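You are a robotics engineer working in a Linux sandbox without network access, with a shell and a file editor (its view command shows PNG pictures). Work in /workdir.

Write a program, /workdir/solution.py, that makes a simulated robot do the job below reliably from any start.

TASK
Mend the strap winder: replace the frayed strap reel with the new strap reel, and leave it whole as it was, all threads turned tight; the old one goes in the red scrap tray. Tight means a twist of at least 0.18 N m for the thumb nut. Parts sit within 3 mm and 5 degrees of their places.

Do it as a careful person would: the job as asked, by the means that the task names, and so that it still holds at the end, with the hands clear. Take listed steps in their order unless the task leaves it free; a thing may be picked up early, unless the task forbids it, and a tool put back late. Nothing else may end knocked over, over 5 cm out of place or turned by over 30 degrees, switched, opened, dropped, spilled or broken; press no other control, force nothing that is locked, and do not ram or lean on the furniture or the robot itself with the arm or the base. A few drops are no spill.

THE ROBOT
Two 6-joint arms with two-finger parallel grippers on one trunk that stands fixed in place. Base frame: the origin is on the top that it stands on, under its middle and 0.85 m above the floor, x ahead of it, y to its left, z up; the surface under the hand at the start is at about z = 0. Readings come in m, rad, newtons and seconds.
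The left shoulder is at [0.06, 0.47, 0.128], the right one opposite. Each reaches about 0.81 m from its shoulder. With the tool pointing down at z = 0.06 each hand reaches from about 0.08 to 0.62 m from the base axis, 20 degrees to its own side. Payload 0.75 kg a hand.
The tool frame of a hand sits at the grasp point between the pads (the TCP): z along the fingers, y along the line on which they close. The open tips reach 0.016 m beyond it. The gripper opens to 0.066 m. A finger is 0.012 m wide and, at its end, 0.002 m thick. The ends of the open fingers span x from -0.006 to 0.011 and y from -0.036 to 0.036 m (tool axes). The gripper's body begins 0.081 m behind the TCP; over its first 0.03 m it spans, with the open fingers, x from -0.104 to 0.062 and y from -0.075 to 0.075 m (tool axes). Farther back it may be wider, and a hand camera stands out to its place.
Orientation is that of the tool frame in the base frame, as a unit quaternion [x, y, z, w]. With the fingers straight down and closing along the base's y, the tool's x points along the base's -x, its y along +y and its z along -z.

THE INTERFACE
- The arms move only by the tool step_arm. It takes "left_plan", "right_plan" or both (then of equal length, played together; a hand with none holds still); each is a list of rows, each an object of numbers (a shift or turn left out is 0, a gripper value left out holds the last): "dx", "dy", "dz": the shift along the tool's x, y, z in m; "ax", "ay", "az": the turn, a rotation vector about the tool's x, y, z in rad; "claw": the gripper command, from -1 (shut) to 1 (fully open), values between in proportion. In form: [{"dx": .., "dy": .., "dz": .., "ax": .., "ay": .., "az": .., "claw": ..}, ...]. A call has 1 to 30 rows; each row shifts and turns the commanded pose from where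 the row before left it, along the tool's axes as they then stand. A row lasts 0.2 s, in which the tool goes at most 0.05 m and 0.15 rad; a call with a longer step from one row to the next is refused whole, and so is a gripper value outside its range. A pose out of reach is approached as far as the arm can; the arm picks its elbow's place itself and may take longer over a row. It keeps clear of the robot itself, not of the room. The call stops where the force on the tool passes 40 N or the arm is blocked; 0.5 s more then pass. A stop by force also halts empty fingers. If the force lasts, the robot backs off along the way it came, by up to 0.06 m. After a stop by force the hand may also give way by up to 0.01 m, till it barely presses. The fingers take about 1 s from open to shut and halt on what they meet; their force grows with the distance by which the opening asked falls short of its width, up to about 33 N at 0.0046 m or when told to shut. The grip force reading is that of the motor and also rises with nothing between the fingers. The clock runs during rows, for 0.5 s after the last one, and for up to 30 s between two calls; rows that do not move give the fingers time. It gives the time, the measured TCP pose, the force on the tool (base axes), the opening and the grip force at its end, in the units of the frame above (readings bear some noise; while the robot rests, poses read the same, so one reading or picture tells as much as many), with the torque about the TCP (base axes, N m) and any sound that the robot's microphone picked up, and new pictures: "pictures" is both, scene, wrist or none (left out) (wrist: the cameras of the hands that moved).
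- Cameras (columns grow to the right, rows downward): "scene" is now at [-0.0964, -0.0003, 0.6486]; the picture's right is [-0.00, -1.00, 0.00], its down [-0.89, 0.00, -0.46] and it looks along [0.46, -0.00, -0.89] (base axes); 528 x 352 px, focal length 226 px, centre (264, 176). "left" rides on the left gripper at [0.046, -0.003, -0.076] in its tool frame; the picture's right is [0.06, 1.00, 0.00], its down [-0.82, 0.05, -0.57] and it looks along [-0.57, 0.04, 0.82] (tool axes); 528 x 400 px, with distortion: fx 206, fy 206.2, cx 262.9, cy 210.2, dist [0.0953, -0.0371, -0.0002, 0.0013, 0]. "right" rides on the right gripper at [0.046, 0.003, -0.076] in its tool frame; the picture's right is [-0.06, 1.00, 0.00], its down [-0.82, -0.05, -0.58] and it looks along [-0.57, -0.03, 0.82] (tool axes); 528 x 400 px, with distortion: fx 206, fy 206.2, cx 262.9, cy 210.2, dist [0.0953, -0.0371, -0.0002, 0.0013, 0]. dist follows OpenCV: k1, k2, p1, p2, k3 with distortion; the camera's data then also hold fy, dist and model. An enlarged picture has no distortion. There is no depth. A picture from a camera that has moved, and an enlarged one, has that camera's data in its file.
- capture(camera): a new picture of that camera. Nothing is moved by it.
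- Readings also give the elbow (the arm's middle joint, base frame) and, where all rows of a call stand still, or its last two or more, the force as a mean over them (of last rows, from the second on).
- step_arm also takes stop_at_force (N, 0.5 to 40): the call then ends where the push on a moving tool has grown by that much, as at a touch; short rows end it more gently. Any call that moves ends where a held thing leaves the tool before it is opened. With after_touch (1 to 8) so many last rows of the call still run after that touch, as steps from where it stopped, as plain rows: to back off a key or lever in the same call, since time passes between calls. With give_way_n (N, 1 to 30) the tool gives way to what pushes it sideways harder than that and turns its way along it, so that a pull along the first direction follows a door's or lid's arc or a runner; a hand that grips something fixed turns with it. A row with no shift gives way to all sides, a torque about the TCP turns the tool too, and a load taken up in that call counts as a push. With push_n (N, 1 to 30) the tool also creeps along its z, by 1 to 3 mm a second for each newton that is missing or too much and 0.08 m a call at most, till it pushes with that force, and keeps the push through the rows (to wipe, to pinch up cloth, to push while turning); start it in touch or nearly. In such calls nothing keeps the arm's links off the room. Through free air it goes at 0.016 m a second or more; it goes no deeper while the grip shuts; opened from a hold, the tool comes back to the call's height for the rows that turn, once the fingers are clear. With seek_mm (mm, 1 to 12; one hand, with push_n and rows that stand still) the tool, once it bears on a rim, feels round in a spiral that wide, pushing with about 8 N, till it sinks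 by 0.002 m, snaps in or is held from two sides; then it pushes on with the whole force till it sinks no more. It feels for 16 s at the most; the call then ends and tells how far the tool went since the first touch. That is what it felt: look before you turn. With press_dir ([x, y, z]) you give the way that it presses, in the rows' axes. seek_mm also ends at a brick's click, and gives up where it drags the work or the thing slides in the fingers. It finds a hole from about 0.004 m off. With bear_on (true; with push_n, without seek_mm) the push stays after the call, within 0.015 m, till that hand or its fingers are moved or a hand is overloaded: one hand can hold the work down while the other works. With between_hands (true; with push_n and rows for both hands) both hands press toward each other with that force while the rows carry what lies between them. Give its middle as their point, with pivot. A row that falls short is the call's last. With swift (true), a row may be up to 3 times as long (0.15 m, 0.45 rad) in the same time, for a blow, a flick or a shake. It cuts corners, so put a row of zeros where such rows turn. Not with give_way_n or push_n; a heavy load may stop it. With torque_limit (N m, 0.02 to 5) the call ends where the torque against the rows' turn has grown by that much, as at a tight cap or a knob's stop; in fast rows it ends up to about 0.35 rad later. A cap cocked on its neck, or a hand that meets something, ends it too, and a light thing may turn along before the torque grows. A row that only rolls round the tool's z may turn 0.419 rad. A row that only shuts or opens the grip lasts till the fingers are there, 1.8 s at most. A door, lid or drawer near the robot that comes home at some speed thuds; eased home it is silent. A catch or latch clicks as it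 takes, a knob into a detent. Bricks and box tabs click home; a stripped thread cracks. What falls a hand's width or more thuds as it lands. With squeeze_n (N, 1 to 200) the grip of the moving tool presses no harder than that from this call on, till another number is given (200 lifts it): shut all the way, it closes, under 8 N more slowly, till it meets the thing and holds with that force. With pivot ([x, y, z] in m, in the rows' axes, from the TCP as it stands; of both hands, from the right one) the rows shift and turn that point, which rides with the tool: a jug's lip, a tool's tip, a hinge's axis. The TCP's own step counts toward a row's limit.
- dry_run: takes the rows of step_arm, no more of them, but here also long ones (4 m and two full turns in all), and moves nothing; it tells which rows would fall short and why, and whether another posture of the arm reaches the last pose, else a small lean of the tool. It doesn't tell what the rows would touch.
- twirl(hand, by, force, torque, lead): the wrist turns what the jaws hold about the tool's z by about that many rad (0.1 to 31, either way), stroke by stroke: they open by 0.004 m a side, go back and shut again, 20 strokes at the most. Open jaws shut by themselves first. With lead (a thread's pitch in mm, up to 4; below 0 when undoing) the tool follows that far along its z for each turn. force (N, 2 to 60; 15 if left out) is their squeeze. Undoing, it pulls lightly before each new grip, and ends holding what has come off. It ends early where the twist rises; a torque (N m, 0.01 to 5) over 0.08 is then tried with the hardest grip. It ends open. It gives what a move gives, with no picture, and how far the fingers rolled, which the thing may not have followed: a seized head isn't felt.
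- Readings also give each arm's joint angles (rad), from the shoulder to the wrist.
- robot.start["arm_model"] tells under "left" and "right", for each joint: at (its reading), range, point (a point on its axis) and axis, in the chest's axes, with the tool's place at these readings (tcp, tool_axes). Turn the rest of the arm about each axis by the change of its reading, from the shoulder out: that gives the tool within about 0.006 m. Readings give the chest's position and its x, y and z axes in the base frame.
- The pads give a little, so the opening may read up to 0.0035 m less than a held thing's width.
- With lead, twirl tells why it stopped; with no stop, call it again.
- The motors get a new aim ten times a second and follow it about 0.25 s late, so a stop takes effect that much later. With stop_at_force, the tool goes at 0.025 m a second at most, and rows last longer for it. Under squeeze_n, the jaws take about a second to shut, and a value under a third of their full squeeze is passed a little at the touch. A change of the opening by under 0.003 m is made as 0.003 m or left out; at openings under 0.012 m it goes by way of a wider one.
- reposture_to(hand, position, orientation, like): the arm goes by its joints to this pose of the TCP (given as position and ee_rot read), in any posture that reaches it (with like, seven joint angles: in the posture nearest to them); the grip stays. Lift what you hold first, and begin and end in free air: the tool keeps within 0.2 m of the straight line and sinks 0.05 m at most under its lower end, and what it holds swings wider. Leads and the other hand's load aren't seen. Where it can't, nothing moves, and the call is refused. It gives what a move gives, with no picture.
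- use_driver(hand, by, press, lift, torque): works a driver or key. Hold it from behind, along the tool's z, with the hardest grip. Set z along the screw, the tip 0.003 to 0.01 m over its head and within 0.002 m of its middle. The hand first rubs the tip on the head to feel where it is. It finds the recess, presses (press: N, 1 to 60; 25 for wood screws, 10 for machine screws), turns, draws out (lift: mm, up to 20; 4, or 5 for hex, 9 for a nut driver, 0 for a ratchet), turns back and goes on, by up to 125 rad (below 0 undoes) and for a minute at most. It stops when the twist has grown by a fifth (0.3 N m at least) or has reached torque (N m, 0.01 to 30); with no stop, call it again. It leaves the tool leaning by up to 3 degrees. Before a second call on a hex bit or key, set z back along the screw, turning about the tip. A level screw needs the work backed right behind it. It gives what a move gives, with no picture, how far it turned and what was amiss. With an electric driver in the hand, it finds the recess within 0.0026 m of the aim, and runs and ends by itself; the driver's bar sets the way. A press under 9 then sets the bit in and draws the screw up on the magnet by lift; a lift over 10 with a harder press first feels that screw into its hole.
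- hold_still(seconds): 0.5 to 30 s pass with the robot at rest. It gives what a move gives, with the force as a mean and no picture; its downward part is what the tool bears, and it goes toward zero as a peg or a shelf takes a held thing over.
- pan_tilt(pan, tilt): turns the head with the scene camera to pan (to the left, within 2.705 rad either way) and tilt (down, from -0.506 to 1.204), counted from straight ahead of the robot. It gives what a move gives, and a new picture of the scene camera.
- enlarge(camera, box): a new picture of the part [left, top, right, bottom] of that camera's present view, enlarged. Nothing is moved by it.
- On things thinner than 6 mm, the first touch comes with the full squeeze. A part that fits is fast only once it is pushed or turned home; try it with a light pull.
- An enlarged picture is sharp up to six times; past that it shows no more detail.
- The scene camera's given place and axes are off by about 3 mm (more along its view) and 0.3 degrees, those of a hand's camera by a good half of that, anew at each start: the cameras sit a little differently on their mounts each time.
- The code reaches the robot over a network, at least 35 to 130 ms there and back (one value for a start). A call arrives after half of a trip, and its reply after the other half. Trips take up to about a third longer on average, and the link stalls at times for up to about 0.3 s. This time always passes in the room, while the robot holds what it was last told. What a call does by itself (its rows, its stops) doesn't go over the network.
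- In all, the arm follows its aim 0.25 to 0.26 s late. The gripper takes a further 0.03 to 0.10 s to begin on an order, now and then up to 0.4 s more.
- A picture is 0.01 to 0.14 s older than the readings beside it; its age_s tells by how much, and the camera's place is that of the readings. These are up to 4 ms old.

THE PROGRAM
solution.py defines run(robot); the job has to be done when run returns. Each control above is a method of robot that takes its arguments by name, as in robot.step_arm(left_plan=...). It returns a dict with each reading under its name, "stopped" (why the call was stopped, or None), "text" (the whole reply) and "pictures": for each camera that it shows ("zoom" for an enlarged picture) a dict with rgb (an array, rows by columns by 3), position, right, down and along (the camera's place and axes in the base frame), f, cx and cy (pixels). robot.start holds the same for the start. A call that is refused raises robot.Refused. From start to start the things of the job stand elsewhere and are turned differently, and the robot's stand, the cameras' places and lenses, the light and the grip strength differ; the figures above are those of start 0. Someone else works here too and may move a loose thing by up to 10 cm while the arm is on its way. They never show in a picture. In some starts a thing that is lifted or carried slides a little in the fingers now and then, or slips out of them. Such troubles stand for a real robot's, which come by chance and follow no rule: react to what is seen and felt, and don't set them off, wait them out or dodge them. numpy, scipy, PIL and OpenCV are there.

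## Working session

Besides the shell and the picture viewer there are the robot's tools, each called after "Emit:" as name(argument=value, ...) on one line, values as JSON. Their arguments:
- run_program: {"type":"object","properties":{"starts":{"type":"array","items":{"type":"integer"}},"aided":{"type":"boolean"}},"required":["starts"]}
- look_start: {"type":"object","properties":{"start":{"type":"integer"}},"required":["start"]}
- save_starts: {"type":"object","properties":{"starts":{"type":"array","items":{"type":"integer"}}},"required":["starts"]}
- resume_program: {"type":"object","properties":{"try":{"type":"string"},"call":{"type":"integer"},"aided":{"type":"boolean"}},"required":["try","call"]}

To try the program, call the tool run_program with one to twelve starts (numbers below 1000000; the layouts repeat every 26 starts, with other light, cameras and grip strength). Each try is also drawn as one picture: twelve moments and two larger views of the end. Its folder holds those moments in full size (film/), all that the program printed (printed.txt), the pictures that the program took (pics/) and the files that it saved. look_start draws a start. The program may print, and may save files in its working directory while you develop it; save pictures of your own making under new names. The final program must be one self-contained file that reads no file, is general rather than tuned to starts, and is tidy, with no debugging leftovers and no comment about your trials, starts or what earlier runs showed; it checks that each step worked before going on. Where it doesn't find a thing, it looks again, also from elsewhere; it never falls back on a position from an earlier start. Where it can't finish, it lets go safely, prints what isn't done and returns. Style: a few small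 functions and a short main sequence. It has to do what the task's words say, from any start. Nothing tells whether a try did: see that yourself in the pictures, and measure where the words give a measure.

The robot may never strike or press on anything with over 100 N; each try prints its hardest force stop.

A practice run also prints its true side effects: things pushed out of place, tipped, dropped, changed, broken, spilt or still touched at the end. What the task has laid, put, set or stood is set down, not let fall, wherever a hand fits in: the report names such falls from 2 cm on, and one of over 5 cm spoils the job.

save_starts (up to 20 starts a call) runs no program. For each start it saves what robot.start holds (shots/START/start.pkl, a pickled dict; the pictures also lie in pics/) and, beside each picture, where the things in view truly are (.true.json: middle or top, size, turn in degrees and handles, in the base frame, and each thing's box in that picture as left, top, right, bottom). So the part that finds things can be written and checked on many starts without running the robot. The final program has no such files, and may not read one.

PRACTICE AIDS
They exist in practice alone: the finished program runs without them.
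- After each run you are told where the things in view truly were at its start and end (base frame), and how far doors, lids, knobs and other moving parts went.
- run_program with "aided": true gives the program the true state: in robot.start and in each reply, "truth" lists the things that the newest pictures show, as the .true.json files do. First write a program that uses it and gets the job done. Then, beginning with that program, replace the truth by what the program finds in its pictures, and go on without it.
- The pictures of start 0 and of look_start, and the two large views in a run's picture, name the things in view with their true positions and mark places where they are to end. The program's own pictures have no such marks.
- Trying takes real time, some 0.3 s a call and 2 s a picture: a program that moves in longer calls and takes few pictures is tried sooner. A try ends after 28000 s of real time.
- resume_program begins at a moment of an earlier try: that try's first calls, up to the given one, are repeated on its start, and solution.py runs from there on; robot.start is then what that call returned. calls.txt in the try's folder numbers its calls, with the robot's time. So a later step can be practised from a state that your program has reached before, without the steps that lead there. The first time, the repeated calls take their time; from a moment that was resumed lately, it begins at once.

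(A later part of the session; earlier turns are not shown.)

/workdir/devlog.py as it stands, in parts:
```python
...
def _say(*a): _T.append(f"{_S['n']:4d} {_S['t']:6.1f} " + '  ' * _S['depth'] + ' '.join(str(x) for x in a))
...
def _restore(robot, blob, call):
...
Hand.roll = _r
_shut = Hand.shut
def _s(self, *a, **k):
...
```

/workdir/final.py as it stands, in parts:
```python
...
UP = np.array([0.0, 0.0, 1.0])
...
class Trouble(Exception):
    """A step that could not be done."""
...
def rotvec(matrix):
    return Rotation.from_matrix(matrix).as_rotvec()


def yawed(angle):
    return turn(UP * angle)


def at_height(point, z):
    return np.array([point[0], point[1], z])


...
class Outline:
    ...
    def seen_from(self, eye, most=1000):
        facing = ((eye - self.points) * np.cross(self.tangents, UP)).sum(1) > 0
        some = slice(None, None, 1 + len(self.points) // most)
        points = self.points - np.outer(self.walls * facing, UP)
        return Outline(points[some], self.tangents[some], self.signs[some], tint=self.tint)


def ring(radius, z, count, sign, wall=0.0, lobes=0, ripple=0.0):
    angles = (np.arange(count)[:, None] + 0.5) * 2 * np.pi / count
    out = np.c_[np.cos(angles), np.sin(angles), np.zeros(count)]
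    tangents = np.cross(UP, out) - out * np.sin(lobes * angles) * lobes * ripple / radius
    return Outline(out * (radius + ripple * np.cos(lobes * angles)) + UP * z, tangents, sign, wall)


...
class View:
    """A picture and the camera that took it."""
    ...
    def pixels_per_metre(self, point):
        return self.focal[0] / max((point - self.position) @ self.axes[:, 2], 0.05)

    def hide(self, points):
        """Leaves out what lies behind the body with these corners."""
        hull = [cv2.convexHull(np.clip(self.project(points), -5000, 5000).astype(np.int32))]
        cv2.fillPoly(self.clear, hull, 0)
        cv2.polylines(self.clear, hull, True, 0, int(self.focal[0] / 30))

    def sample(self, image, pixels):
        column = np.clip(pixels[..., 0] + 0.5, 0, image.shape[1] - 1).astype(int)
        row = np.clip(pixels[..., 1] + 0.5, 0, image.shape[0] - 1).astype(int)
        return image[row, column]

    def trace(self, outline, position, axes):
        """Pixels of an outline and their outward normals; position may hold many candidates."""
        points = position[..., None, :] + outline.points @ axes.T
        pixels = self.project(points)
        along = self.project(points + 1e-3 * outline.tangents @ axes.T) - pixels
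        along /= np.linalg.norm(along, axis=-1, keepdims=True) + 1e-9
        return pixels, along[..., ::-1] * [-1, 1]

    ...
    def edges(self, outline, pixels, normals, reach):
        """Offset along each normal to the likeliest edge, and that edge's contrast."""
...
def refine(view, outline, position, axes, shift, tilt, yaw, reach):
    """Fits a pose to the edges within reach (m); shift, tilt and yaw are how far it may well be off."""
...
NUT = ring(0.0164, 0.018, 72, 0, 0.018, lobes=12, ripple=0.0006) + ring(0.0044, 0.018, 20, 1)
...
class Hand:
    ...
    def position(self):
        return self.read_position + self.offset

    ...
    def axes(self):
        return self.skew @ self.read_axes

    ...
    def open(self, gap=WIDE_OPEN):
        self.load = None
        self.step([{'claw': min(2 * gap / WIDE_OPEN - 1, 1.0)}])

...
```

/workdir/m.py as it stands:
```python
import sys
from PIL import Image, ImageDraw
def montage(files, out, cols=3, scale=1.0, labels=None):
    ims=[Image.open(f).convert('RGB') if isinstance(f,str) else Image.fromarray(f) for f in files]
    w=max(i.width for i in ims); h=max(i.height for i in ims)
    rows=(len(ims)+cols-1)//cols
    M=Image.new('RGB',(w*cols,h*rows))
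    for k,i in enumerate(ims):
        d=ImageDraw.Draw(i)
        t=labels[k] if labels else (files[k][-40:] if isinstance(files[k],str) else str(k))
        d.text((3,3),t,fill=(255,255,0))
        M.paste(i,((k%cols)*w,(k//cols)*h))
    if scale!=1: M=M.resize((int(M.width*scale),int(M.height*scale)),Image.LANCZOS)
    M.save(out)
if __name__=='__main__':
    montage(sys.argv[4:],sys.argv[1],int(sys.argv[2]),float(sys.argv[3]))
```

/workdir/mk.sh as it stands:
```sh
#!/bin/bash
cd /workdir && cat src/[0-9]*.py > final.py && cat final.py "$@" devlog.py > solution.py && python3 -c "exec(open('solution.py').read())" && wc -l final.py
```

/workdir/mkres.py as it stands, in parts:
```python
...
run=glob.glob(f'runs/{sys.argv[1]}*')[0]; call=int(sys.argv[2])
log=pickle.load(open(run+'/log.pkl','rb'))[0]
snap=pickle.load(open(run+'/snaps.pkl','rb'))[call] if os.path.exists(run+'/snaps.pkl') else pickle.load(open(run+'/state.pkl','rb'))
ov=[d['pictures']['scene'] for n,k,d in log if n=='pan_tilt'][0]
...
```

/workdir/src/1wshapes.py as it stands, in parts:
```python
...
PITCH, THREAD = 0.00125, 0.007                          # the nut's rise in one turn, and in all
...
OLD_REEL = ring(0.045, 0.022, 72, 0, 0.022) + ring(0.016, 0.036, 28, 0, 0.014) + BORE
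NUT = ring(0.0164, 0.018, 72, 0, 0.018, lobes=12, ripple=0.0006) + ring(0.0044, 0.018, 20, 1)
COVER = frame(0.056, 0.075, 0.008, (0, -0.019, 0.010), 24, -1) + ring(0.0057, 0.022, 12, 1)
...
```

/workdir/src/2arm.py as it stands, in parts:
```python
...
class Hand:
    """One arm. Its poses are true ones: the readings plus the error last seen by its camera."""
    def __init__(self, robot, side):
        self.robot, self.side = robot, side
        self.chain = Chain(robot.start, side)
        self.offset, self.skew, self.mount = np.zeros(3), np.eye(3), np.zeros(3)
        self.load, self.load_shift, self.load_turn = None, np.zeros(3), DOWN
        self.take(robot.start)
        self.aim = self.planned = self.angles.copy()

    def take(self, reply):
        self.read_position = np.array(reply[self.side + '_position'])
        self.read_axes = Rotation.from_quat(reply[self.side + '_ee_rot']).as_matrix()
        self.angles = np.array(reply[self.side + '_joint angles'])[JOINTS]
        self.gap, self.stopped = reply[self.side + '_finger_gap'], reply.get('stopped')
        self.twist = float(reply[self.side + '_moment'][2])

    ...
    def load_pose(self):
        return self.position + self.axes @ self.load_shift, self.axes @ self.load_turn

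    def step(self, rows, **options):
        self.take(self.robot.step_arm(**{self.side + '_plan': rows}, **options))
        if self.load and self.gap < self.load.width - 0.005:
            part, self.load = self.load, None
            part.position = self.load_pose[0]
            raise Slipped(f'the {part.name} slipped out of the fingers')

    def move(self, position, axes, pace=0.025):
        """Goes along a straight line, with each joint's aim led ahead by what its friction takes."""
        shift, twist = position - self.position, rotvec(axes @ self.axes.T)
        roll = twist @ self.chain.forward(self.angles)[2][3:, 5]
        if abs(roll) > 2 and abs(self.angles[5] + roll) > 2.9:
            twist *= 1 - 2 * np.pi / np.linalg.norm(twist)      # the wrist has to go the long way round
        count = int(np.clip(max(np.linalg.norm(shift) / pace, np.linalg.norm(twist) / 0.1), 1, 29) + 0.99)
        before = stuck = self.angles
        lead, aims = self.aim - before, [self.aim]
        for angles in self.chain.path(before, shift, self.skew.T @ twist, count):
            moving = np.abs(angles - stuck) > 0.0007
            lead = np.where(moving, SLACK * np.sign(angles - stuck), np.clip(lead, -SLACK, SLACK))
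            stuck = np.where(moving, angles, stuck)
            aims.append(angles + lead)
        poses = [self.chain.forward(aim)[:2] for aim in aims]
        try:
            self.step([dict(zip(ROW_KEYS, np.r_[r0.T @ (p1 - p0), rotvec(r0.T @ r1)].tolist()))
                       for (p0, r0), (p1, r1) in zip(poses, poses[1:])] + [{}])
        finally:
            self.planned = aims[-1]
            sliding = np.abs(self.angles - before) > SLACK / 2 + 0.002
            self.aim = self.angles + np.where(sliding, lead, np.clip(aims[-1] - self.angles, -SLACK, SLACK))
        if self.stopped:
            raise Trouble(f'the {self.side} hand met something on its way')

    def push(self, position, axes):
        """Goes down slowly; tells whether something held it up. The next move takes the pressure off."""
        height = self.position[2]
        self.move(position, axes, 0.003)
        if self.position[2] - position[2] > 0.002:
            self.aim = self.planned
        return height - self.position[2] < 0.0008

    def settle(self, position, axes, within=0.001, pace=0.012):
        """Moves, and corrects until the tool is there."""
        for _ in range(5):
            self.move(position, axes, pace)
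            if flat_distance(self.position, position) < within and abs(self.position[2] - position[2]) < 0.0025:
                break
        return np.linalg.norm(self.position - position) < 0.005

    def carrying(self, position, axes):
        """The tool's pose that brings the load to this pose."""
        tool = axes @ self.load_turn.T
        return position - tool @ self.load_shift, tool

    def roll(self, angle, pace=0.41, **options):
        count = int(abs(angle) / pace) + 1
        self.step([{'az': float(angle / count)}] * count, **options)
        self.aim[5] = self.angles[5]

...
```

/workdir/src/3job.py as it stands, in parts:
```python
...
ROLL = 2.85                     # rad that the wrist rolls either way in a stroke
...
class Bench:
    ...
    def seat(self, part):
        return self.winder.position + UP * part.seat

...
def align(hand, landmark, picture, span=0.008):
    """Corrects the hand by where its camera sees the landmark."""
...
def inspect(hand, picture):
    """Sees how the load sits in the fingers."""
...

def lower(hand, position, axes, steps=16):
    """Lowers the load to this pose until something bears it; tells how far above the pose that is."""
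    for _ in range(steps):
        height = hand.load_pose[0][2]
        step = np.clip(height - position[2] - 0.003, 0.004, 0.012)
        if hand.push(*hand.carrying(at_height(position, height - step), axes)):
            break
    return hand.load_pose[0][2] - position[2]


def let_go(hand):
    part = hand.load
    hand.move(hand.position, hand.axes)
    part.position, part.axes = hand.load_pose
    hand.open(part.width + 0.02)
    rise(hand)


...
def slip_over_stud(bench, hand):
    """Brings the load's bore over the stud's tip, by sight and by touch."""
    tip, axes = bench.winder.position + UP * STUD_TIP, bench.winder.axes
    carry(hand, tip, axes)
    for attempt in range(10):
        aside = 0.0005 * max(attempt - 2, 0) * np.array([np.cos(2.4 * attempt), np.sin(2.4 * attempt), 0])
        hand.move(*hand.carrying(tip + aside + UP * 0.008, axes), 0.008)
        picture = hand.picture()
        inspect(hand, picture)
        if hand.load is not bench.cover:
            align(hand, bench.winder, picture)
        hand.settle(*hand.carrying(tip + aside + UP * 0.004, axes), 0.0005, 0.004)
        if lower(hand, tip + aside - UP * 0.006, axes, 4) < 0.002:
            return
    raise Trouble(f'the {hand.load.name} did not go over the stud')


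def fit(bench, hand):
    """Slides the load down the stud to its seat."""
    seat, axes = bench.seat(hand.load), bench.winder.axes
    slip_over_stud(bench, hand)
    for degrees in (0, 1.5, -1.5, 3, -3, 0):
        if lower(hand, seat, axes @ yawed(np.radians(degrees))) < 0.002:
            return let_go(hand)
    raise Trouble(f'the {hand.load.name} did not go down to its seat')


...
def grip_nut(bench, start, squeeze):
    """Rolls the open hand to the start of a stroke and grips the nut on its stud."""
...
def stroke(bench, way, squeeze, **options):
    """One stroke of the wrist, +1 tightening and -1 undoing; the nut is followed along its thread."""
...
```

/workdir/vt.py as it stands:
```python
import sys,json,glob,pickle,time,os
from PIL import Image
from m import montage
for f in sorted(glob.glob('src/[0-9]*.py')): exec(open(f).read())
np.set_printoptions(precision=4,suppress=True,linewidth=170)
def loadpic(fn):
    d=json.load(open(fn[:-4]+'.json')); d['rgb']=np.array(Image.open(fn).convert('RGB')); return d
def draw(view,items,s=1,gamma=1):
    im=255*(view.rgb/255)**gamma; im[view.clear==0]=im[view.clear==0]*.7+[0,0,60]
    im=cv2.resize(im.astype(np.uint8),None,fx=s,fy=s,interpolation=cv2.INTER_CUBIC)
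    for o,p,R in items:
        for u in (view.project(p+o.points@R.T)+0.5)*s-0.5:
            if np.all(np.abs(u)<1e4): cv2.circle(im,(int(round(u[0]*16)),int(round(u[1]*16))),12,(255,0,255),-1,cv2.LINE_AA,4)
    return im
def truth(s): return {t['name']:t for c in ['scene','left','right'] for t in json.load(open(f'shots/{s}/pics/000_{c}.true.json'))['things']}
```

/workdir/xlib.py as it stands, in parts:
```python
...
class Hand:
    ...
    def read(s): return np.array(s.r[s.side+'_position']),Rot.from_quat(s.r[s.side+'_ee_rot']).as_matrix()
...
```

```bash
cd /workdir && cut -c1-200 runs/016*/trace.txt; ls runs/016*/pics | grep png | tr '\n' ' '
```

```text
 218  318.4 see align CLOSED_CASE q1.00 s0.59 at [364.  -13.5   8.6] d [-0.7 -0.3 -0.4] rot [-0.   0.1  0.4] true [363. -12.   9.] y-90.0 t0 
 218  318.4 see inspect NUT q0.99 s0.77 at [367.4 -13.9 117.2] d [-0.3 -0.2  0.1] rot [  0.2  -0.1 -12.6] true [363. -13. 120.] y48.0 t1 
 218  318.4 a nut [0.363, -0.013, 0.129] 1 case [0.363, -0.031, 0.045] hand [368.  -13.2 137.2]
 220  319.8 mv r [377.5 -12.8 135.4] err [ 1.9 -0.8 -3.5] [-0.2  0.3 -0.2] F [-4.3 -5.8 -1.1] gap 0.0319
 221  319.8 see align CLOSED_CASE q1.00 s0.53 at [365.4 -13.1   9. ] d [0.6 0.1 0. ] rot [-0.3 -0.1  0. ] true [363. -12.   9.] y-90.0 t0 
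 221  319.8 see inspect NUT q0.97 s0.77 at [378.2 -14.6 112.2] d [0.2 0.2 0.2] rot [ -0.1  -0.  -12.6] true [374. -13. 114.] y48.0 t2 
 221  319.8 b nut [0.374, -0.013, 0.123] 2 case [0.363, -0.031, 0.045] hand [379.  -14.5 131.9]
 223  321.3 mv r [363.4 -13.  130.2] err [-2.2  1.4 -4.1] [-0.2  0.2  0.3] F [5.5 7.6 1.9] gap 0.0319
 224  321.3 see align CLOSED_CASE q1.00 s0.55 at [364.2 -13.4   8.9] d [-0.5 -0.2 -0.1] rot [ 0.2  0.1 -0.2] true [363. -12.   9.] y-90.0 t0 
 224  321.3 see inspect NUT q0.97 s0.76 at [361.  -11.7 106.4] d [ 0.1 -0.4 -0.2] rot [  0.   -0.3 -12.6] true [357. -10. 109.] y49.0 t2 
 224  321.3 c nut [0.357, -0.01, 0.118] 2 case [0.363, -0.031, 0.045] hand [361.5 -10.9 126.2]
 225  323.0 mv r [363.3 -12.6 108.4] err [0.6 0.1 0.1] [-0.1 -0.1  0.2] F [4.9 6.8 0.1] gap 0.0319
 226  323.0 see align CLOSED_CASE q1.00 s0.61 at [364.9 -13.2   8.9] d [ 0.1 -0.  -0.1] rot [-0.1 -0.  -0.1] true [363. -12.   9.] y-90.0 t0 
 226  323.0 see inspect NUT q0.96 s0.77 at [363.1 -13.2  88.5] d [-0.2  0.2 -0.2] rot [ -0.2   0.1 -12.7] true [359. -12.  91.] y48.0 t2 
 226  323.0 d nut [0.359, -0.012, 0.1] 2 case [0.363, -0.031, 0.045] hand [363.9 -12.7 108.5]
 227  325.9 step {'push_n': 3} at [364.9 -11.7  97.9] F [2.9, 5.4, 4.8]
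 228  325.9 see align CLOSED_CASE q1.00 s0.61 at [365.  -13.3   9.5] d [ 0.2 -0.   0.5] rot [ 0.2 -0.  -0.1] true [363. -12.   9.] y-90.0 t0 
 228  325.9 see inspect NUT q0.97 s0.78 at [364.1 -11.6  77.7] d [-0.1  0.1  0.3] rot [  0.2   0.2 -12.8] true [360. -11.  80.] y48.0 t1 
 228  325.9 e nut [0.36, -0.011, 0.089] 1 case [0.363, -0.031, 0.045] hand [364.7 -11.4  97.5]
 230  327.8 step {'push_n': 3} at [364.9 -11.3  97.5] F [3.2, 5.7, 5.1]
 231  327.8 see align CLOSED_CASE q1.00 s0.61 at [364.8 -13.2   8.8] d [ 0.1  0.1 -0.2] rot [ 0.1  0.  -0. ] true [363. -12.   9.] y-90.0 t0 
 231  327.8 see inspect NUT q0.97 s0.77 at [364.3 -11.4  77.6] d [ 0.   0.1 -0.3] rot [  0.3   0.1 -12.6] true [360. -10.  80.] y48.0 t1 
 231  327.8 f nut [0.36, -0.01, 0.089] 1 case [0.363, -0.031, 0.045] hand [364.8 -11.3  97.7]
 232  329.5 mv r [364.8 -11.3 107.7] err [-2.1 -1.6 -4.2] [-0.3  0.6 -0. ] F [-1.9 -3.2 -2.3] gap 0.0319
 233  330.9 mv r [365.5 -12.9 130.6] err [ 0.9 -1.   2.9] [ 0.2 -0.2 -0.2] F [-4.4 -6.8 -1.3] gap 0.0319
 234  330.9 see align CLOSED_CASE q1.00 s0.57 at [364.4 -13.2   9.2] d [-0.4  0.   0.2] rot [ 0.  -0.   0.3] true [363. -12.   9.] y-90.0 t0 
 234  330.9 see inspect NUT q0.99 s0.76 at [365.9 -14.4 113.7] d [-0.3 -0.2  0.4] rot [ -0.1  -0.4 -12.4] true [361. -13. 116.] y48.0 t1 
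 234  330.9 c nut [0.361, -0.013, 0.125] 1 case [0.363, -0.031, 0.045] hand [366.8 -13.9 133.3]
 235  332.9 mv r [365.9 -12.7 108.1] err [1.3 0.9 0.1] [ 0.2 -0.3  0.1] F [-0.6 -0.9  1.3] gap 0.0319
 236  332.9 see align CLOSED_CASE q1.00 s0.59 at [364.9 -13.3   8.9] d [ 0.1 -0.1 -0.1] rot [ 0.   0.1 -0.2] true [363. -12.   9.] y-90.0 t0 
 236  332.9 see inspect NUT q0.96 s0.77 at [366.1 -12.   89. ] d [0.1 0.2 0.2] rot [  0.2  -0.1 -12.8] true [362. -11.  91.] y48.0 t2 
 236  332.9 d nut [0.362, -0.011, 0.1] 2 case [0.363, -0.031, 0.045] hand [367.  -11.7 108.4]
 237  335.8 step {'push_n': 2} at [367.9 -12.   91.8] F [2.1, 3.9, 8.0]
 238  335.8 see align CLOSED_CASE q1.00 s0.60 at [364.7 -13.    8.8] d [-0.1  0.3 -0.2] rot [-0.1  0.  -0.1] true [363. -11.   9.] y-90.0 t0 
 238  335.8 see inspect NUT q1.00 s0.73 at [366.9 -12.8  72.3] d [-0.1 -0.1 -0.2] rot [ -0.2  -0.9 -13.1] true [362. -11.  74.] y48.0 t0 
 238  335.8 e nut [0.362, -0.011, 0.083] 0 case [0.363, -0.03, 0.045] hand [367.9 -12.4  92. ]
 240  337.8 step {'push_n': 2} at [367.8 -12.5  92. ] F [0.2, 0.5, 1.5]
 241  337.8 see align CLOSED_CASE q1.00 s0.60 at [364.8 -13.3   9.1] d [ 0.  -0.1  0.1] rot [-0. -0.  0.] true [363. -11.   9.] y-90.0 t0 
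 241  337.8 see inspect NUT q1.00 s0.73 at [367.  -12.8  72.3] d [0.1 0.  0.1] rot [  0.5  -0.1 -13. ] true [362. -11.  74.] y48.0 t0 
 241  337.8 f nut [0.362, -0.011, 0.083] 0 case [0.363, -0.03, 0.045] hand [367.8 -12.5  91.9]
 242  339.5 mv r [367.8 -12.5 101.9] err [-0.8 -1.3 -3.1] [-0.8  0.7  0.1] F [-3.5 -4.7 -2.1] gap 0.0319
 243  340.9 mv r [365.2 -12.9 130. ] err [-0.   0.4  3.2] [ 0.4 -0.3 -0.1] F [-0.3 -1.1  0.8] gap 0.0319
 244  340.9 see align CLOSED_CASE q1.00 s0.55 at [365.1 -12.6   9.3] d [0.4 0.7 0.3] rot [-0.2 -0.2 -0.1] true [362. -12.   9.] y-90.0 t0 
 244  340.9 see inspect NUT q0.97 s0.75 at [364.  -13.2 113.6] d [0.1 0.5 0.2] rot [-0.1 -0.2 16.5] true [360. -11. 115.] y47.0 t1 
 244  340.9 c nut [0.36, -0.011, 0.124] 1 case [0.362, -0.031, 0.045] hand [365.3 -13.6 132.9]
 245  343.0 mv r [365.1 -13.4 107.8] err [ 0.7  0.6 -1.5] [ 0.4  0.2 -0. ] F [1.  1.5 0.3] gap 0.0319
 246  343.0 see align CLOSED_CASE q1.00 s0.62 at [364.2 -14.1   8.8] d [-0.6 -0.9 -0.2] rot [ 0.2  0.1 -0.2] true [362. -12.   9.] y-90.0 t0 
 246  343.0 see inspect NUT q0.99 s0.75 at [364.6 -11.8  86.6] d [-0.2 -0.5 -0.6] rot [  0.    0.3 -13.2] true [360. -11.  89.] y47.0 t1 
 246  343.0 d nut [0.36, -0.011, 0.098] 1 case [0.362, -0.031, 0.045] hand [366.1 -11.7 106.5]
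 247  360.9 TEXT ['the right tool went since the first touch: [-0.0016, 0.0036, 0.0]']
 247  360.9 step {'push_n': 4, 'seek_mm': 4} at [364.3  -8.3  97.7] F [4.3, 2.6, 10.1]
 248  360.9 see align CLOSED_CASE q1.00 s0.60 at [365.  -13.    8.8] d [ 0.2  0.3 -0.2] rot [ 0.2  0.1 -0.1] true [362. -12.   9.] y-90.0 t0 
 248  360.9 see inspect NUT q0.99 s0.74 at [362.8  -8.3  77.9] d [ 0.1  0.1 -0. ] rot [  0.4   0.2 -13.4] true [358.  -7.  80.] y47.0 t1 
 248  360.9 e nut [0.358, -0.007, 0.089] 1 case [0.362, -0.031, 0.045] hand [364.   -8.3  97.9]
254_right.png 255_zoom.png 257_right.png 258_zoom.png 260_right.png 262_right.png 264_right.png 265_zoom.png 267_right.png 270_right.png 273_right.png 275_right.png 276_zoom.png 278_right.png 281_right.png 283_right.png 286_right.png 287_zoom.png 
```

```bash
cd /workdir && python3 m.py v/a.png 2 1.0 runs/016*/pics/255_zoom.png runs/016*/pics/258_zoom.png runs/016*/pics/265_zoom.png runs/016*/pics/276_zoom.png; cat runs/016*/pics/276_zoom.json | head -c 900
```

```text
{"position": [0.3181, -0.0123, 0.1702], "right": [0.0005, 0.998, 0.0631], "down": [0.84, -0.0347, 0.5415], "along": [0.5426, 0.0527, -0.8384], "f": 545.2, "cx": 252.4, "cy": 333.7, "age_s": 0.125}
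```

View /workdir/v/a.png

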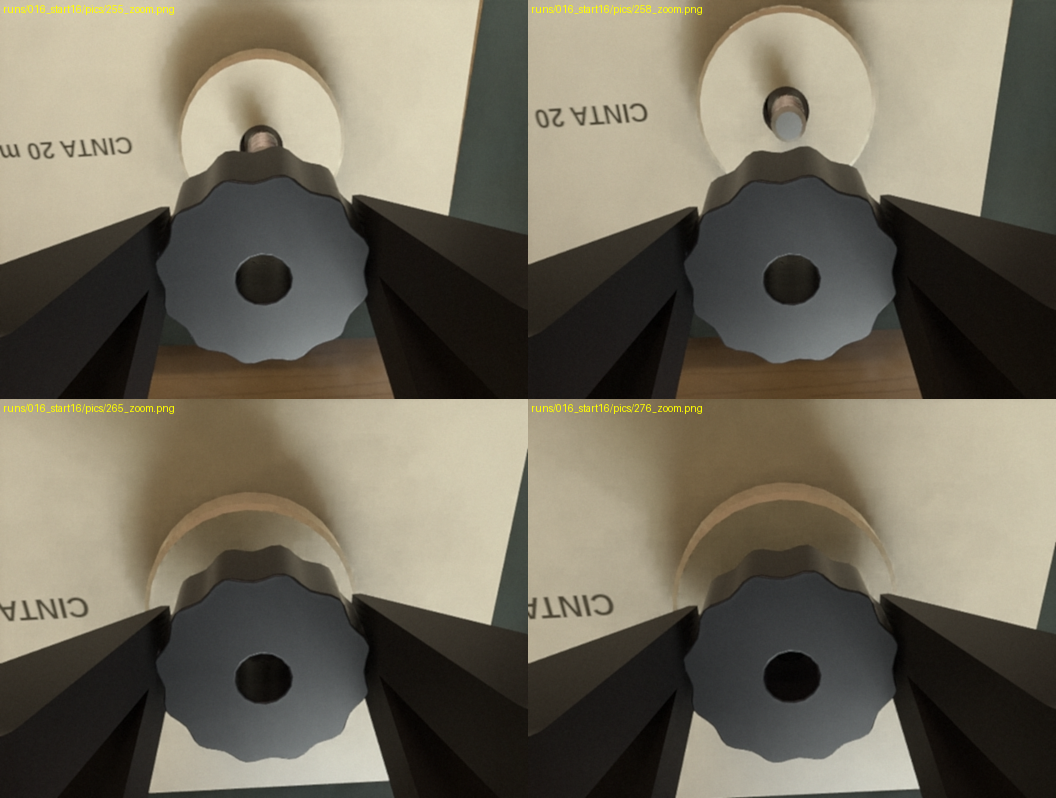

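```bash
cd /workdir && cat > t16.py <<'E'
exec(open('vt.py').read())
run=glob.glob('runs/016*')[0]; log,P,S=pickle.load(open(run+'/log.pkl','rb'))
def zv(n,f):
    s=[s for s in S if s[0]==n and s[2]=='inspect'][0]; v=View(loadpic(f'{run}/pics/{f}.png')); v.position,v.axes=s[3],s[4]; return v,s
ims=[]
for n,f,z in [(238,'276_zoom',.074),(228,'265_zoom',.0805),(218,'255_zoom',None),(221,'258_zoom',None)]:
    v,s=zv(n,f); p,R=s[9],s[10]
    print(n,'plain fit',p*1000,np.degrees(rotvec(R)))
    m=refine(v,NUT,p,R,[.005]*3,.03,.2,.002); print('  zoom fit',m.position*1000,np.degrees(rotvec(m.axes)),m.quality)
    # back-project edges on the top plane
    if z:
        H=ring(.0044,.018,40,1); mh=refine(v,H,at_height(p,z)-[.001,0,0],np.eye(3),[.005,.005,0],0,0,.002); print('  hole, z fixed',mh.position*1000,mh.quality)
        for name,r,zz in [('hole',.0044,.018),('top',.0164,.018),('foot',.0164,0)]:
            o=ring(r,zz,120,0); px,nr=v.trace(o,mh.position,np.eye(3)); off,c=v.edges(o,px,nr,8); q=px+off[:,None]*nr
            d=np.c_[(q-v.centre)/v.focal,np.ones(len(q))]@v.axes.T; w=v.position+d*((z+zz-v.position[2])/d[:,2])[:,None]-mh.position
            rr=np.hypot(w[:,0],w[:,1])*1000; np.set_printoptions(precision=1)
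            print('  ',name,rr[::10] if name=='hole' else rr if name=='top' else rr[40:80]); np.set_printoptions(precision=2)
    ims.append(draw(v,[(NUT.seen_from((v.position-m.position)@m.axes),m.position,m.axes)],1.5,.6))
montage(ims,'v/a.png',2)
E
python3 t16.py
```

```text
238 plain fit [366.9239 -12.771   72.3001] [  0.2043  -1.4743 -12.8683]
  zoom fit [366.7337 -12.9497  72.9122] [ -0.2713  -2.1377 -12.8309] 0.9782608695652174
  hole, z fixed [365.5717 -12.8098  74.    ] 1.0
   hole [4.6 4.5 4.5 4.6 4.5 4.4 4.5 4.5 4.5 4.5 4.5 4.5]
   top [15.7 15.8 16.  16.3 16.6 16.8 16.7 16.5 16.1 15.9 15.7 15.8 16.  16.3 16.6 16.8 16.8 16.6 16.2 15.9 15.7 15.8 16.1 16.4 17.1 16.9 16.9 16.5 16.1 15.9 15.8 15.9 16.1
 16.4 16.7 16.9 16.8 16.6 16.2 15.9 15.7 17.2 16.3 16.6 16.9 17.2 17.1 16.9 16.6 16.3 16.1 16.1 16.4 16.7 17.1 16.9 16.8 16.6 16.2 15.9 16.3 15.8 16.1 16.5 16.7 16.9
 16.8 16.6 16.6 16.3 16.2 16.3 16.5 16.8 17.1 17.3 17.2 16.7 16.2 16.  15.8 16.  16.1 16.4 16.9 17.  16.8 16.6 16.2 16.  15.8 15.9 16.1 16.4 16.7 17.2 16.8 16.5 16.2
 16.  15.8 15.9 16.2 16.5 16.8 16.9 16.7 16.5 16.2 15.8 15.7 15.8 16.  16.4 16.7 16.9 16.7 16.5 16.1 15.9]
   foot [16.1 16.2 16.4 16.5 16.6 16.4 16.1 15.7 15.4 15.2 15.3 15.7 15.7 15.9 16.1 16.2 16.  15.7 15.4 15.1 16.4 16.5 15.2 15.5 15.9 16.  16.2 16.1 15.9 15.6 15.5 15.3 15.4
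 15.6 16.  16.4 16.6 16.7 16.4 16.4]
228 plain fit [364.14 -11.63  77.66] [  0.6  -0.5 -12.7]
  zoom fit [363.84 -11.7   78.43] [  0.45  -1.19 -12.81] 0.9782608695652174
  hole, z fixed [362.4  -11.85  80.5 ] 1.0
   hole [4.5 4.4 4.5 4.5 4.4 4.4 4.4 4.4 4.4 4.5 4.4 4.4]
   top [15.3 15.4 15.6 15.9 16.3 16.5 16.4 16.3 15.9 15.6 15.4 15.5 15.7 16.1 16.4 16.5 16.6 16.4 16.  15.8 15.6 15.7 15.9 16.2 17.  16.7 16.7 16.3 15.9 15.7 15.6 15.8 15.9
 16.2 16.6 16.7 16.6 16.4 16.  15.7 15.5 15.6 16.1 16.3 16.7 16.9 16.8 16.6 16.3 16.  15.9 15.9 16.1 16.4 16.7 16.6 16.5 16.3 16.  15.7 15.5 15.5 15.7 16.3 16.4 16.7
 16.5 16.8 16.4 16.1 16.  16.  16.3 16.1 16.9 17.3 16.6 16.5 16.1 15.8 15.6 15.7 15.9 16.2 16.6 16.8 16.6 16.4 16.  15.8 15.5 15.6 15.8 16.1 16.3 17.  16.5 16.2 15.8
 15.6 15.5 15.5 15.7 16.1 16.3 16.5 16.3 16.1 15.8 15.4 15.3 15.4 15.6 15.9 16.3 16.4 16.2 16.  15.7 15.5]
   foot [16.1 16.2 16.4 16.6 16.6 16.3 16.  15.6 15.3 15.1 15.2 15.3 15.6 15.9 16.  16.  15.8 15.5 15.2 16.  16.4 16.1 15.1 15.4 15.8 15.9 16.1 15.9 15.7 15.4 15.2 15.1 15.2
 15.4 15.8 16.1 16.4 16.5 16.3 16.2]
218 plain fit [367.42 -13.93 117.25] [ -0.82  -0.54 -13.39]
  zoom fit [367.12 -13.82 117.72] [ -0.26  -0.73 -13.24] 0.9891304347826086
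221 plain fit [378.24 -14.63 112.23] [  0.14   0.34 -13.01]
  zoom fit [377.92 -14.54 112.8 ] [  0.69   0.06 -12.78] 0.9782608695652174
```

View /workdir/v/a.png

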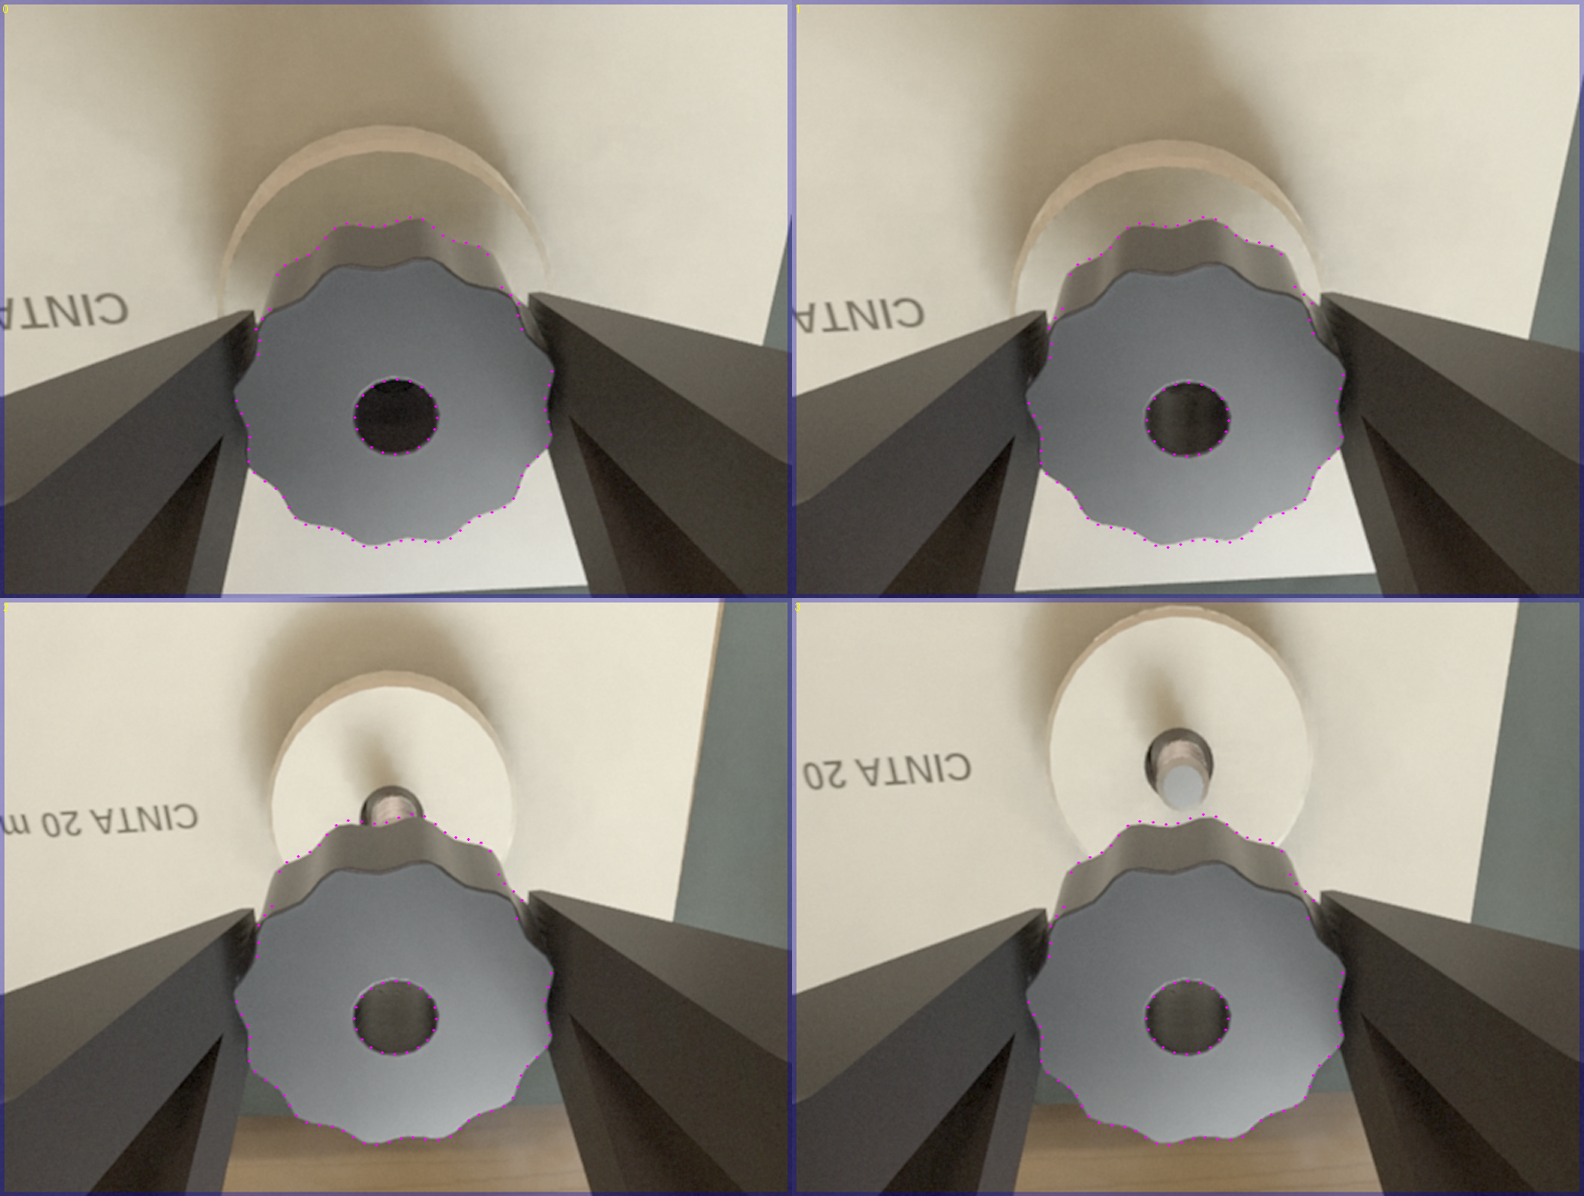

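```bash
cd /workdir && cat > t17.py <<'E'
exec(open('t16.py').read().split('ims=[]')[0])
W=pickle.load(open(run+'/snaps.pkl','rb')); W=list(W.values())[0]['winder']; print(W['position']*1000,np.degrees(rotvec(W['axes'])))
ims=[]
for n,f in [(221,'258_zoom'),(218,'255_zoom'),(228,'265_zoom'),(238,'276_zoom')]:
    v,s=zv(n,f); print(n,'cam',v.position*1000); it=[]
    v.hide(s[9]+np.vstack([NUT.points,NUT.points*[1,1,0]])@s[10].T)
    for name,r,z,sg in [('tip',.003,.0805,0),('tip',.004,.0795,1),('hole',.0057,.067,1),('boss',.0215,.067,0)]:
        o=ring(r,0,60,sg); m=refine(v,o,at_height(W['position'],z)+[.0005,0,0],np.eye(3),[.005,.005,0],0,0,.0015)
        px,nr=v.trace(o,m.position,np.eye(3)); off,c=v.edges(o,px,nr,4); ok=(v.sample(v.clear,px)>0)&(c>.03)
        print('  ',name,(m.position-W['position'])*1000,'q %.2f s %.2f'%(m.quality,m.seen),'dr %.2f'%(np.median(off[ok])/v.pixels_per_metre(m.position)*1000 if ok.any() else 0)); it.append((o,m.position,np.eye(3)))
    if n==221: ims.append(draw(v,it,4,.8)[:800,600:1500]); ims.append(draw(v,[],4,.8)[:800,600:1500])
montage(ims,'v/a.png',2)
E
python3 t17.py
```

```text
[364.7567 -13.2283   9.    ] [-0.     -0.     -0.2176]
221 cam [337.1006 -14.9217 208.8742]
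   tip [ 0.4508 -0.0365 71.5   ] q 0.60 s 0.78 dr 0.05
   tip [ 0.3218  0.0289 70.5   ] q 0.59 s 0.73 dr -0.04
   hole [ 0.0472 -0.3035 58.    ] q 0.82 s 1.00 dr 0.02
   boss [ 0.5468 -0.155  58.    ] q 0.98 s 0.68 dr -0.07
218 cam [324.9829 -12.2941 213.0916]
   tip [ 0.5  0.  71.5] q 0.00 s 0.00 dr 0.00
   tip [ 0.5  0.  70.5] q 0.00 s 0.00 dr 0.00
   hole [-0.0985 -0.1065 58.    ] q 1.00 s 0.35 dr 0.00
   boss [ 0.5557 -0.0529 58.    ] q 1.00 s 0.58 dr -0.10
228 cam [321.4737 -13.0099 173.797 ]
   tip [ 0.5  0.  71.5] q 0.00 s 0.00 dr 0.00
   tip [ 0.5  0.  70.5] q 0.00 s 0.00 dr 0.00
   hole [ 0.5  0.  58. ] q 0.00 s 0.00 dr 0.00
   boss [ 0.637  -0.1037 58.    ] q 0.90 s 0.50 dr -0.03
238 cam [325.3065 -13.726  168.6023]
   tip [ 0.5  0.  71.5] q 0.00 s 0.00 dr 0.00
   tip [ 0.5  0.  70.5] q 0.00 s 0.00 dr 0.00
   hole [ 0.5  0.  58. ] q 0.00 s 0.00 dr 0.00
   boss [ 0.6118  0.041  58.    ] q 0.88 s 0.55 dr -0.01
```

View /workdir/v/a.png

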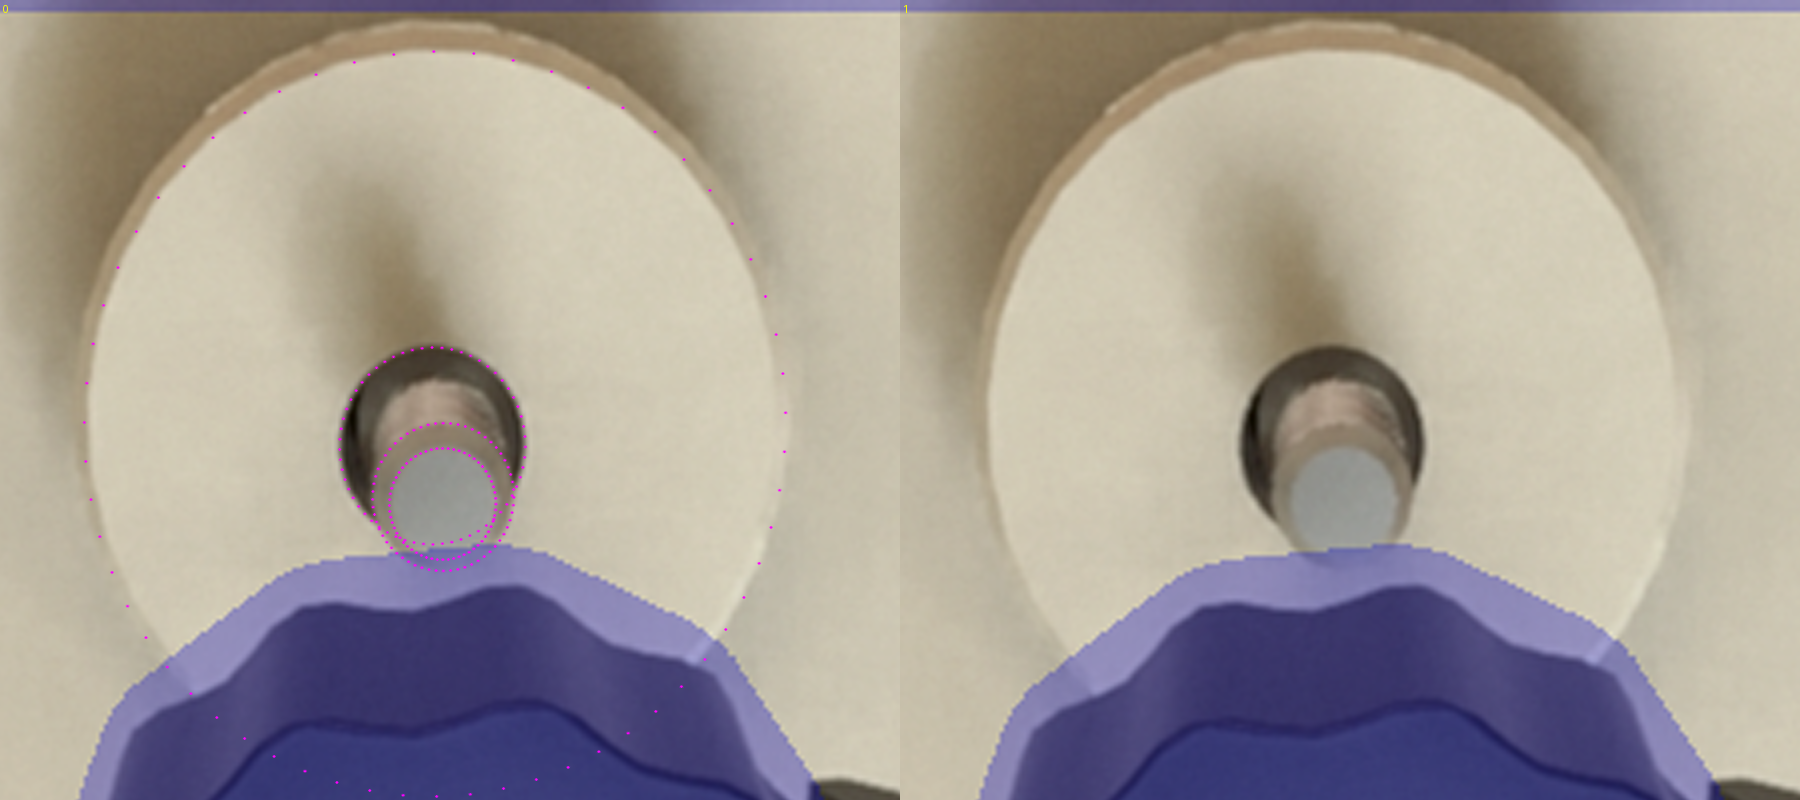

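```bash
cd /workdir && cat > t18.py <<'E'
exec(open('t16.py').read().split('ims=[]')[0])
np.set_printoptions(precision=1)
for R0,wall,rip in [(.0164,.018,.0006),(.0162,.018,.00055),(.0162,.0168,.00055),(.0162,.016,.00055),(.0161,.0168,.00055)]:
    N=ring(R0,.018,72,0,wall,lobes=12,ripple=rip)+ring(.0045,.018,20,1); print(R0,wall)
    for n,f,g in [(238,'276_zoom','275_right'),(228,'265_zoom','264_right'),(218,'255_zoom','254_right'),(221,'258_zoom','257_right')]:
        out=[]
        for ff in (f,g):
            v,s=zv(n,ff); m=refine(v,N,s[9],yawed(-.225),[.005]*3,.03,.1,.002); out+=[m.position*1000-[365.15,-13.2,0],np.degrees(rotvec(m.axes))[:2],'%.2f'%m.quality]
        print('  ',n,*out)
E
python3 t18.py
```

```text
0.0164 0.018
   238 [ 1.6  0.3 72.8] [-0.3 -1.9] 0.98 [ 1.6  0.3 72.6] [-0.  -1.5] 0.98
   228 [-1.3  1.4 78.3] [ 0.1 -1.1] 0.98 [-1.2  1.5 78. ] [ 0.4 -0.5] 0.96
   218 [  2.   -0.6 117.6] [-0.3 -0.5] 0.98 [  2.1  -0.7 117.6] [-0.8 -0.5] 0.98
   221 [ 12.8  -1.3 112.7] [0.6 0.1] 0.99 [ 12.9  -1.5 112.6] [-0.1  0.2] 0.97
0.0162 0.018
   238 [ 1.2  0.3 73.7] [-0.1 -1.9] 0.97 [ 1.2  0.3 73.5] [ 0.1 -1.4] 0.97
   228 [-1.8  1.6 79.2] [ 0.9 -0.7] 0.97 [-1.6  1.5 78.8] [ 0.4 -0.4] 0.95
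   218 [  1.6  -0.6 118.5] [-0.3 -0.6] 0.99 [  1.7  -0.7 118.4] [-0.8 -0.5] 0.98
   221 [ 12.3  -1.4 113.6] [0.5 0.3] 0.98 [ 12.5  -1.5 113.5] [0.1 0.3] 0.96
0.0162 0.0168
   238 [ 0.7  0.4 74. ] [ 0.1 -1. ] 0.98 [ 0.8  0.3 73.8] [-0.1 -0.8] 0.98
   228 [-2.3  1.5 79.6] [0.5 0.1] 0.98 [-2.   1.5 79.2] [0.4 0.3] 0.99
   218 [  1.2  -0.6 118.8] [-0.4  0.1] 0.99 [  1.2  -0.8 118.8] [-1.   0.2] 1.00
   221 [ 12.   -1.4 113.9] [0.5 1. ] 0.99 [ 12.   -1.5 113.9] [-0.1  1.1] 1.00
0.0162 0.016
   238 [ 0.5  0.4 74.2] [ 0.  -0.5] 0.98 [ 0.5  0.3 74. ] [-0.2 -0.4] 0.99
   228 [-2.5  1.6 79.8] [0.6 0.6] 0.99 [-2.4  1.5 79.5] [0.3 0.9] 0.99
   218 [  0.9  -0.6 119. ] [-0.5  0.6] 0.99 [  0.9  -0.8 119.1] [-1.1  0.7] 1.00
   221 [ 11.7  -1.4 114.1] [0.4 1.6] 0.99 [ 11.8  -1.5 114.1] [-0.2  1.6] 1.00
0.0161 0.0168
   238 [ 0.6  0.3 74.4] [-0.3 -1.2] 0.97 [ 0.6  0.3 74.2] [-0.  -0.7] 0.98
   228 [-2.5  1.5 80. ] [0.6 0.1] 0.98 [-2.3  1.5 79.6] [0.4 0.4] 0.98
   218 [  1.   -0.6 119.2] [-0.3  0.1] 0.99 [  1.   -0.7 119.2] [-1.   0.2] 1.00
   221 [ 11.8  -1.3 114.3] [0.6 1. ] 0.99 [ 11.8  -1.5 114.3] [-0.1  1.1] 1.00
```

```bash
cd /workdir && python3 - <<'E'
import re
def sub(f,a,b):
    s=open(f).read(); assert a in s,(f,a); open(f,'w').write(s.replace(a,b))
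sub('src/1wshapes.py',"ring(0.0164, 0.018, 72, 0, 0.018, lobes=12, ripple=0.0006) + ring(0.0044, 0.018, 20, 1)","ring(0.01615, 0.018, 72, 0, 0.016, lobes=12, ripple=0.00055) + ring(0.0045, 0.018, 20, 1)")
s=open('src/2arm.py').read()
a=s.index("    def push(self"); b=s.index("    def settle(")
s=s[:a]+'''    def touch(self, force=3):
        """Creeps down until something bears the tool."""
        lead = self.aim - self.angles
        self.step([{}] * 8, push_n=force)
        self.aim = self.angles + lead

'''+s[b:]
s=s.replace("self.aim = self.planned = self.angles.copy()","self.aim = self.angles.copy()").replace("            self.planned = aims[-1]\n","")
open('src/2arm.py','w').write(s)
s=open('src/3job.py').read()
a=s.index("def lower("); b=s.index("def let_go(")
s=s[:a]+'''def descend(hand, position, axes):
    """Takes the load down to this pose in steady steps, unless something holds it up."""
    for _ in range(12):
        height = max(hand.load_pose[0][2] - 0.012, position[2])
        hand.move(*hand.carrying(at_height(position, height), axes), 0.003)
        if height == position[2] or hand.load_pose[0][2] > height + 0.006:
            return


def lower(hand, position, axes):
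    """Lowers the load toward this pose until something bears it; tells how far above the pose that is."""
    descend(hand, position + UP * 0.002, axes)
    hand.touch()
    return hand.load_pose[0][2] - position[2]


'''+s[b:]
a=s.index("    for attempt in range(10):"); b=s.index("def fit(")
s=s[:a]+'''    for aside in ((0, 0), (0, 0), (1, 0), (-1, 0), (0, 1), (0, -1), (2, 0), (-2, 0), (1, 1), (-1, -1), (1, -1), (-1, 1)):
        target = tip + np.r_[aside, 0] * 0.001
        hand.move(*hand.carrying(target + UP * 0.03, axes), 0.008)
        descend(hand, target + UP * 0.016, axes)
        picture = hand.picture()
        inspect(hand, picture)
        if hand.load is not bench.cover:
            align(hand, bench.winder, picture)
        descend(hand, target + UP * 0.006, axes)
        descend(hand, target - UP * 0.002, axes)
        hand.touch()
        if hand.load_pose[0][2] < tip[2] - 0.0035:
            return
    raise Trouble(f'the {hand.load.name} did not go over the stud')


'''+s[b:]
open('src/3job.py','w').write(s)
s=open('devlog.py').read()
s=s.replace("_shut = Hand.shut","""_touch = Hand.touch
def _t(self, *a, **k):
    _touch(self, *a, **k); _say('touch', 'at', self.position * 1000, 'load', self.load_pose[0] * 1000, 'F', np.array(_S['last'][self.side + '_ft_force']))
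Hand.touch = _t
_shut = Hand.shut""")
open('devlog.py','w').write(s)
E
cat > e11.py <<'E'
def run(robot):
    b=_restore(robot,_BLOB,_CALL); H=hand=b.right; H.take(robot.start); H.aim=H.angles.copy(); H.load=nut=b.nut
    def tr():
        robot.capture(camera='right'); t=_S['truth']; _say('TRUE',t['thumb nut']['centre'],t['thumb nut']['yaw'],t['thumb nut']['tilt'],'case',t['winder case']['centre'],t['winder case']['yaw'])
    align(H,b.winder,H.picture())
    slip_over_stud(b,H); tr()
    hand.load = None
    nut.position = b.seat(nut) + UP * THREAD
    hand.roll(ROLL - hand.angles[5], torque_limit=0.12); tr()
    hand.open(nut.width + 0.018); tr()
    for _ in range(9):
        s=stroke(b, 1, 8, torque_limit=0.12); tr()
        if s: break
    grip_nut(b, 0.0, 200)
    for _ in range(30):
        hand.roll(0.025)
    tr()
E
./mk.sh res.py e11.py
```

```text
841 final.py
```

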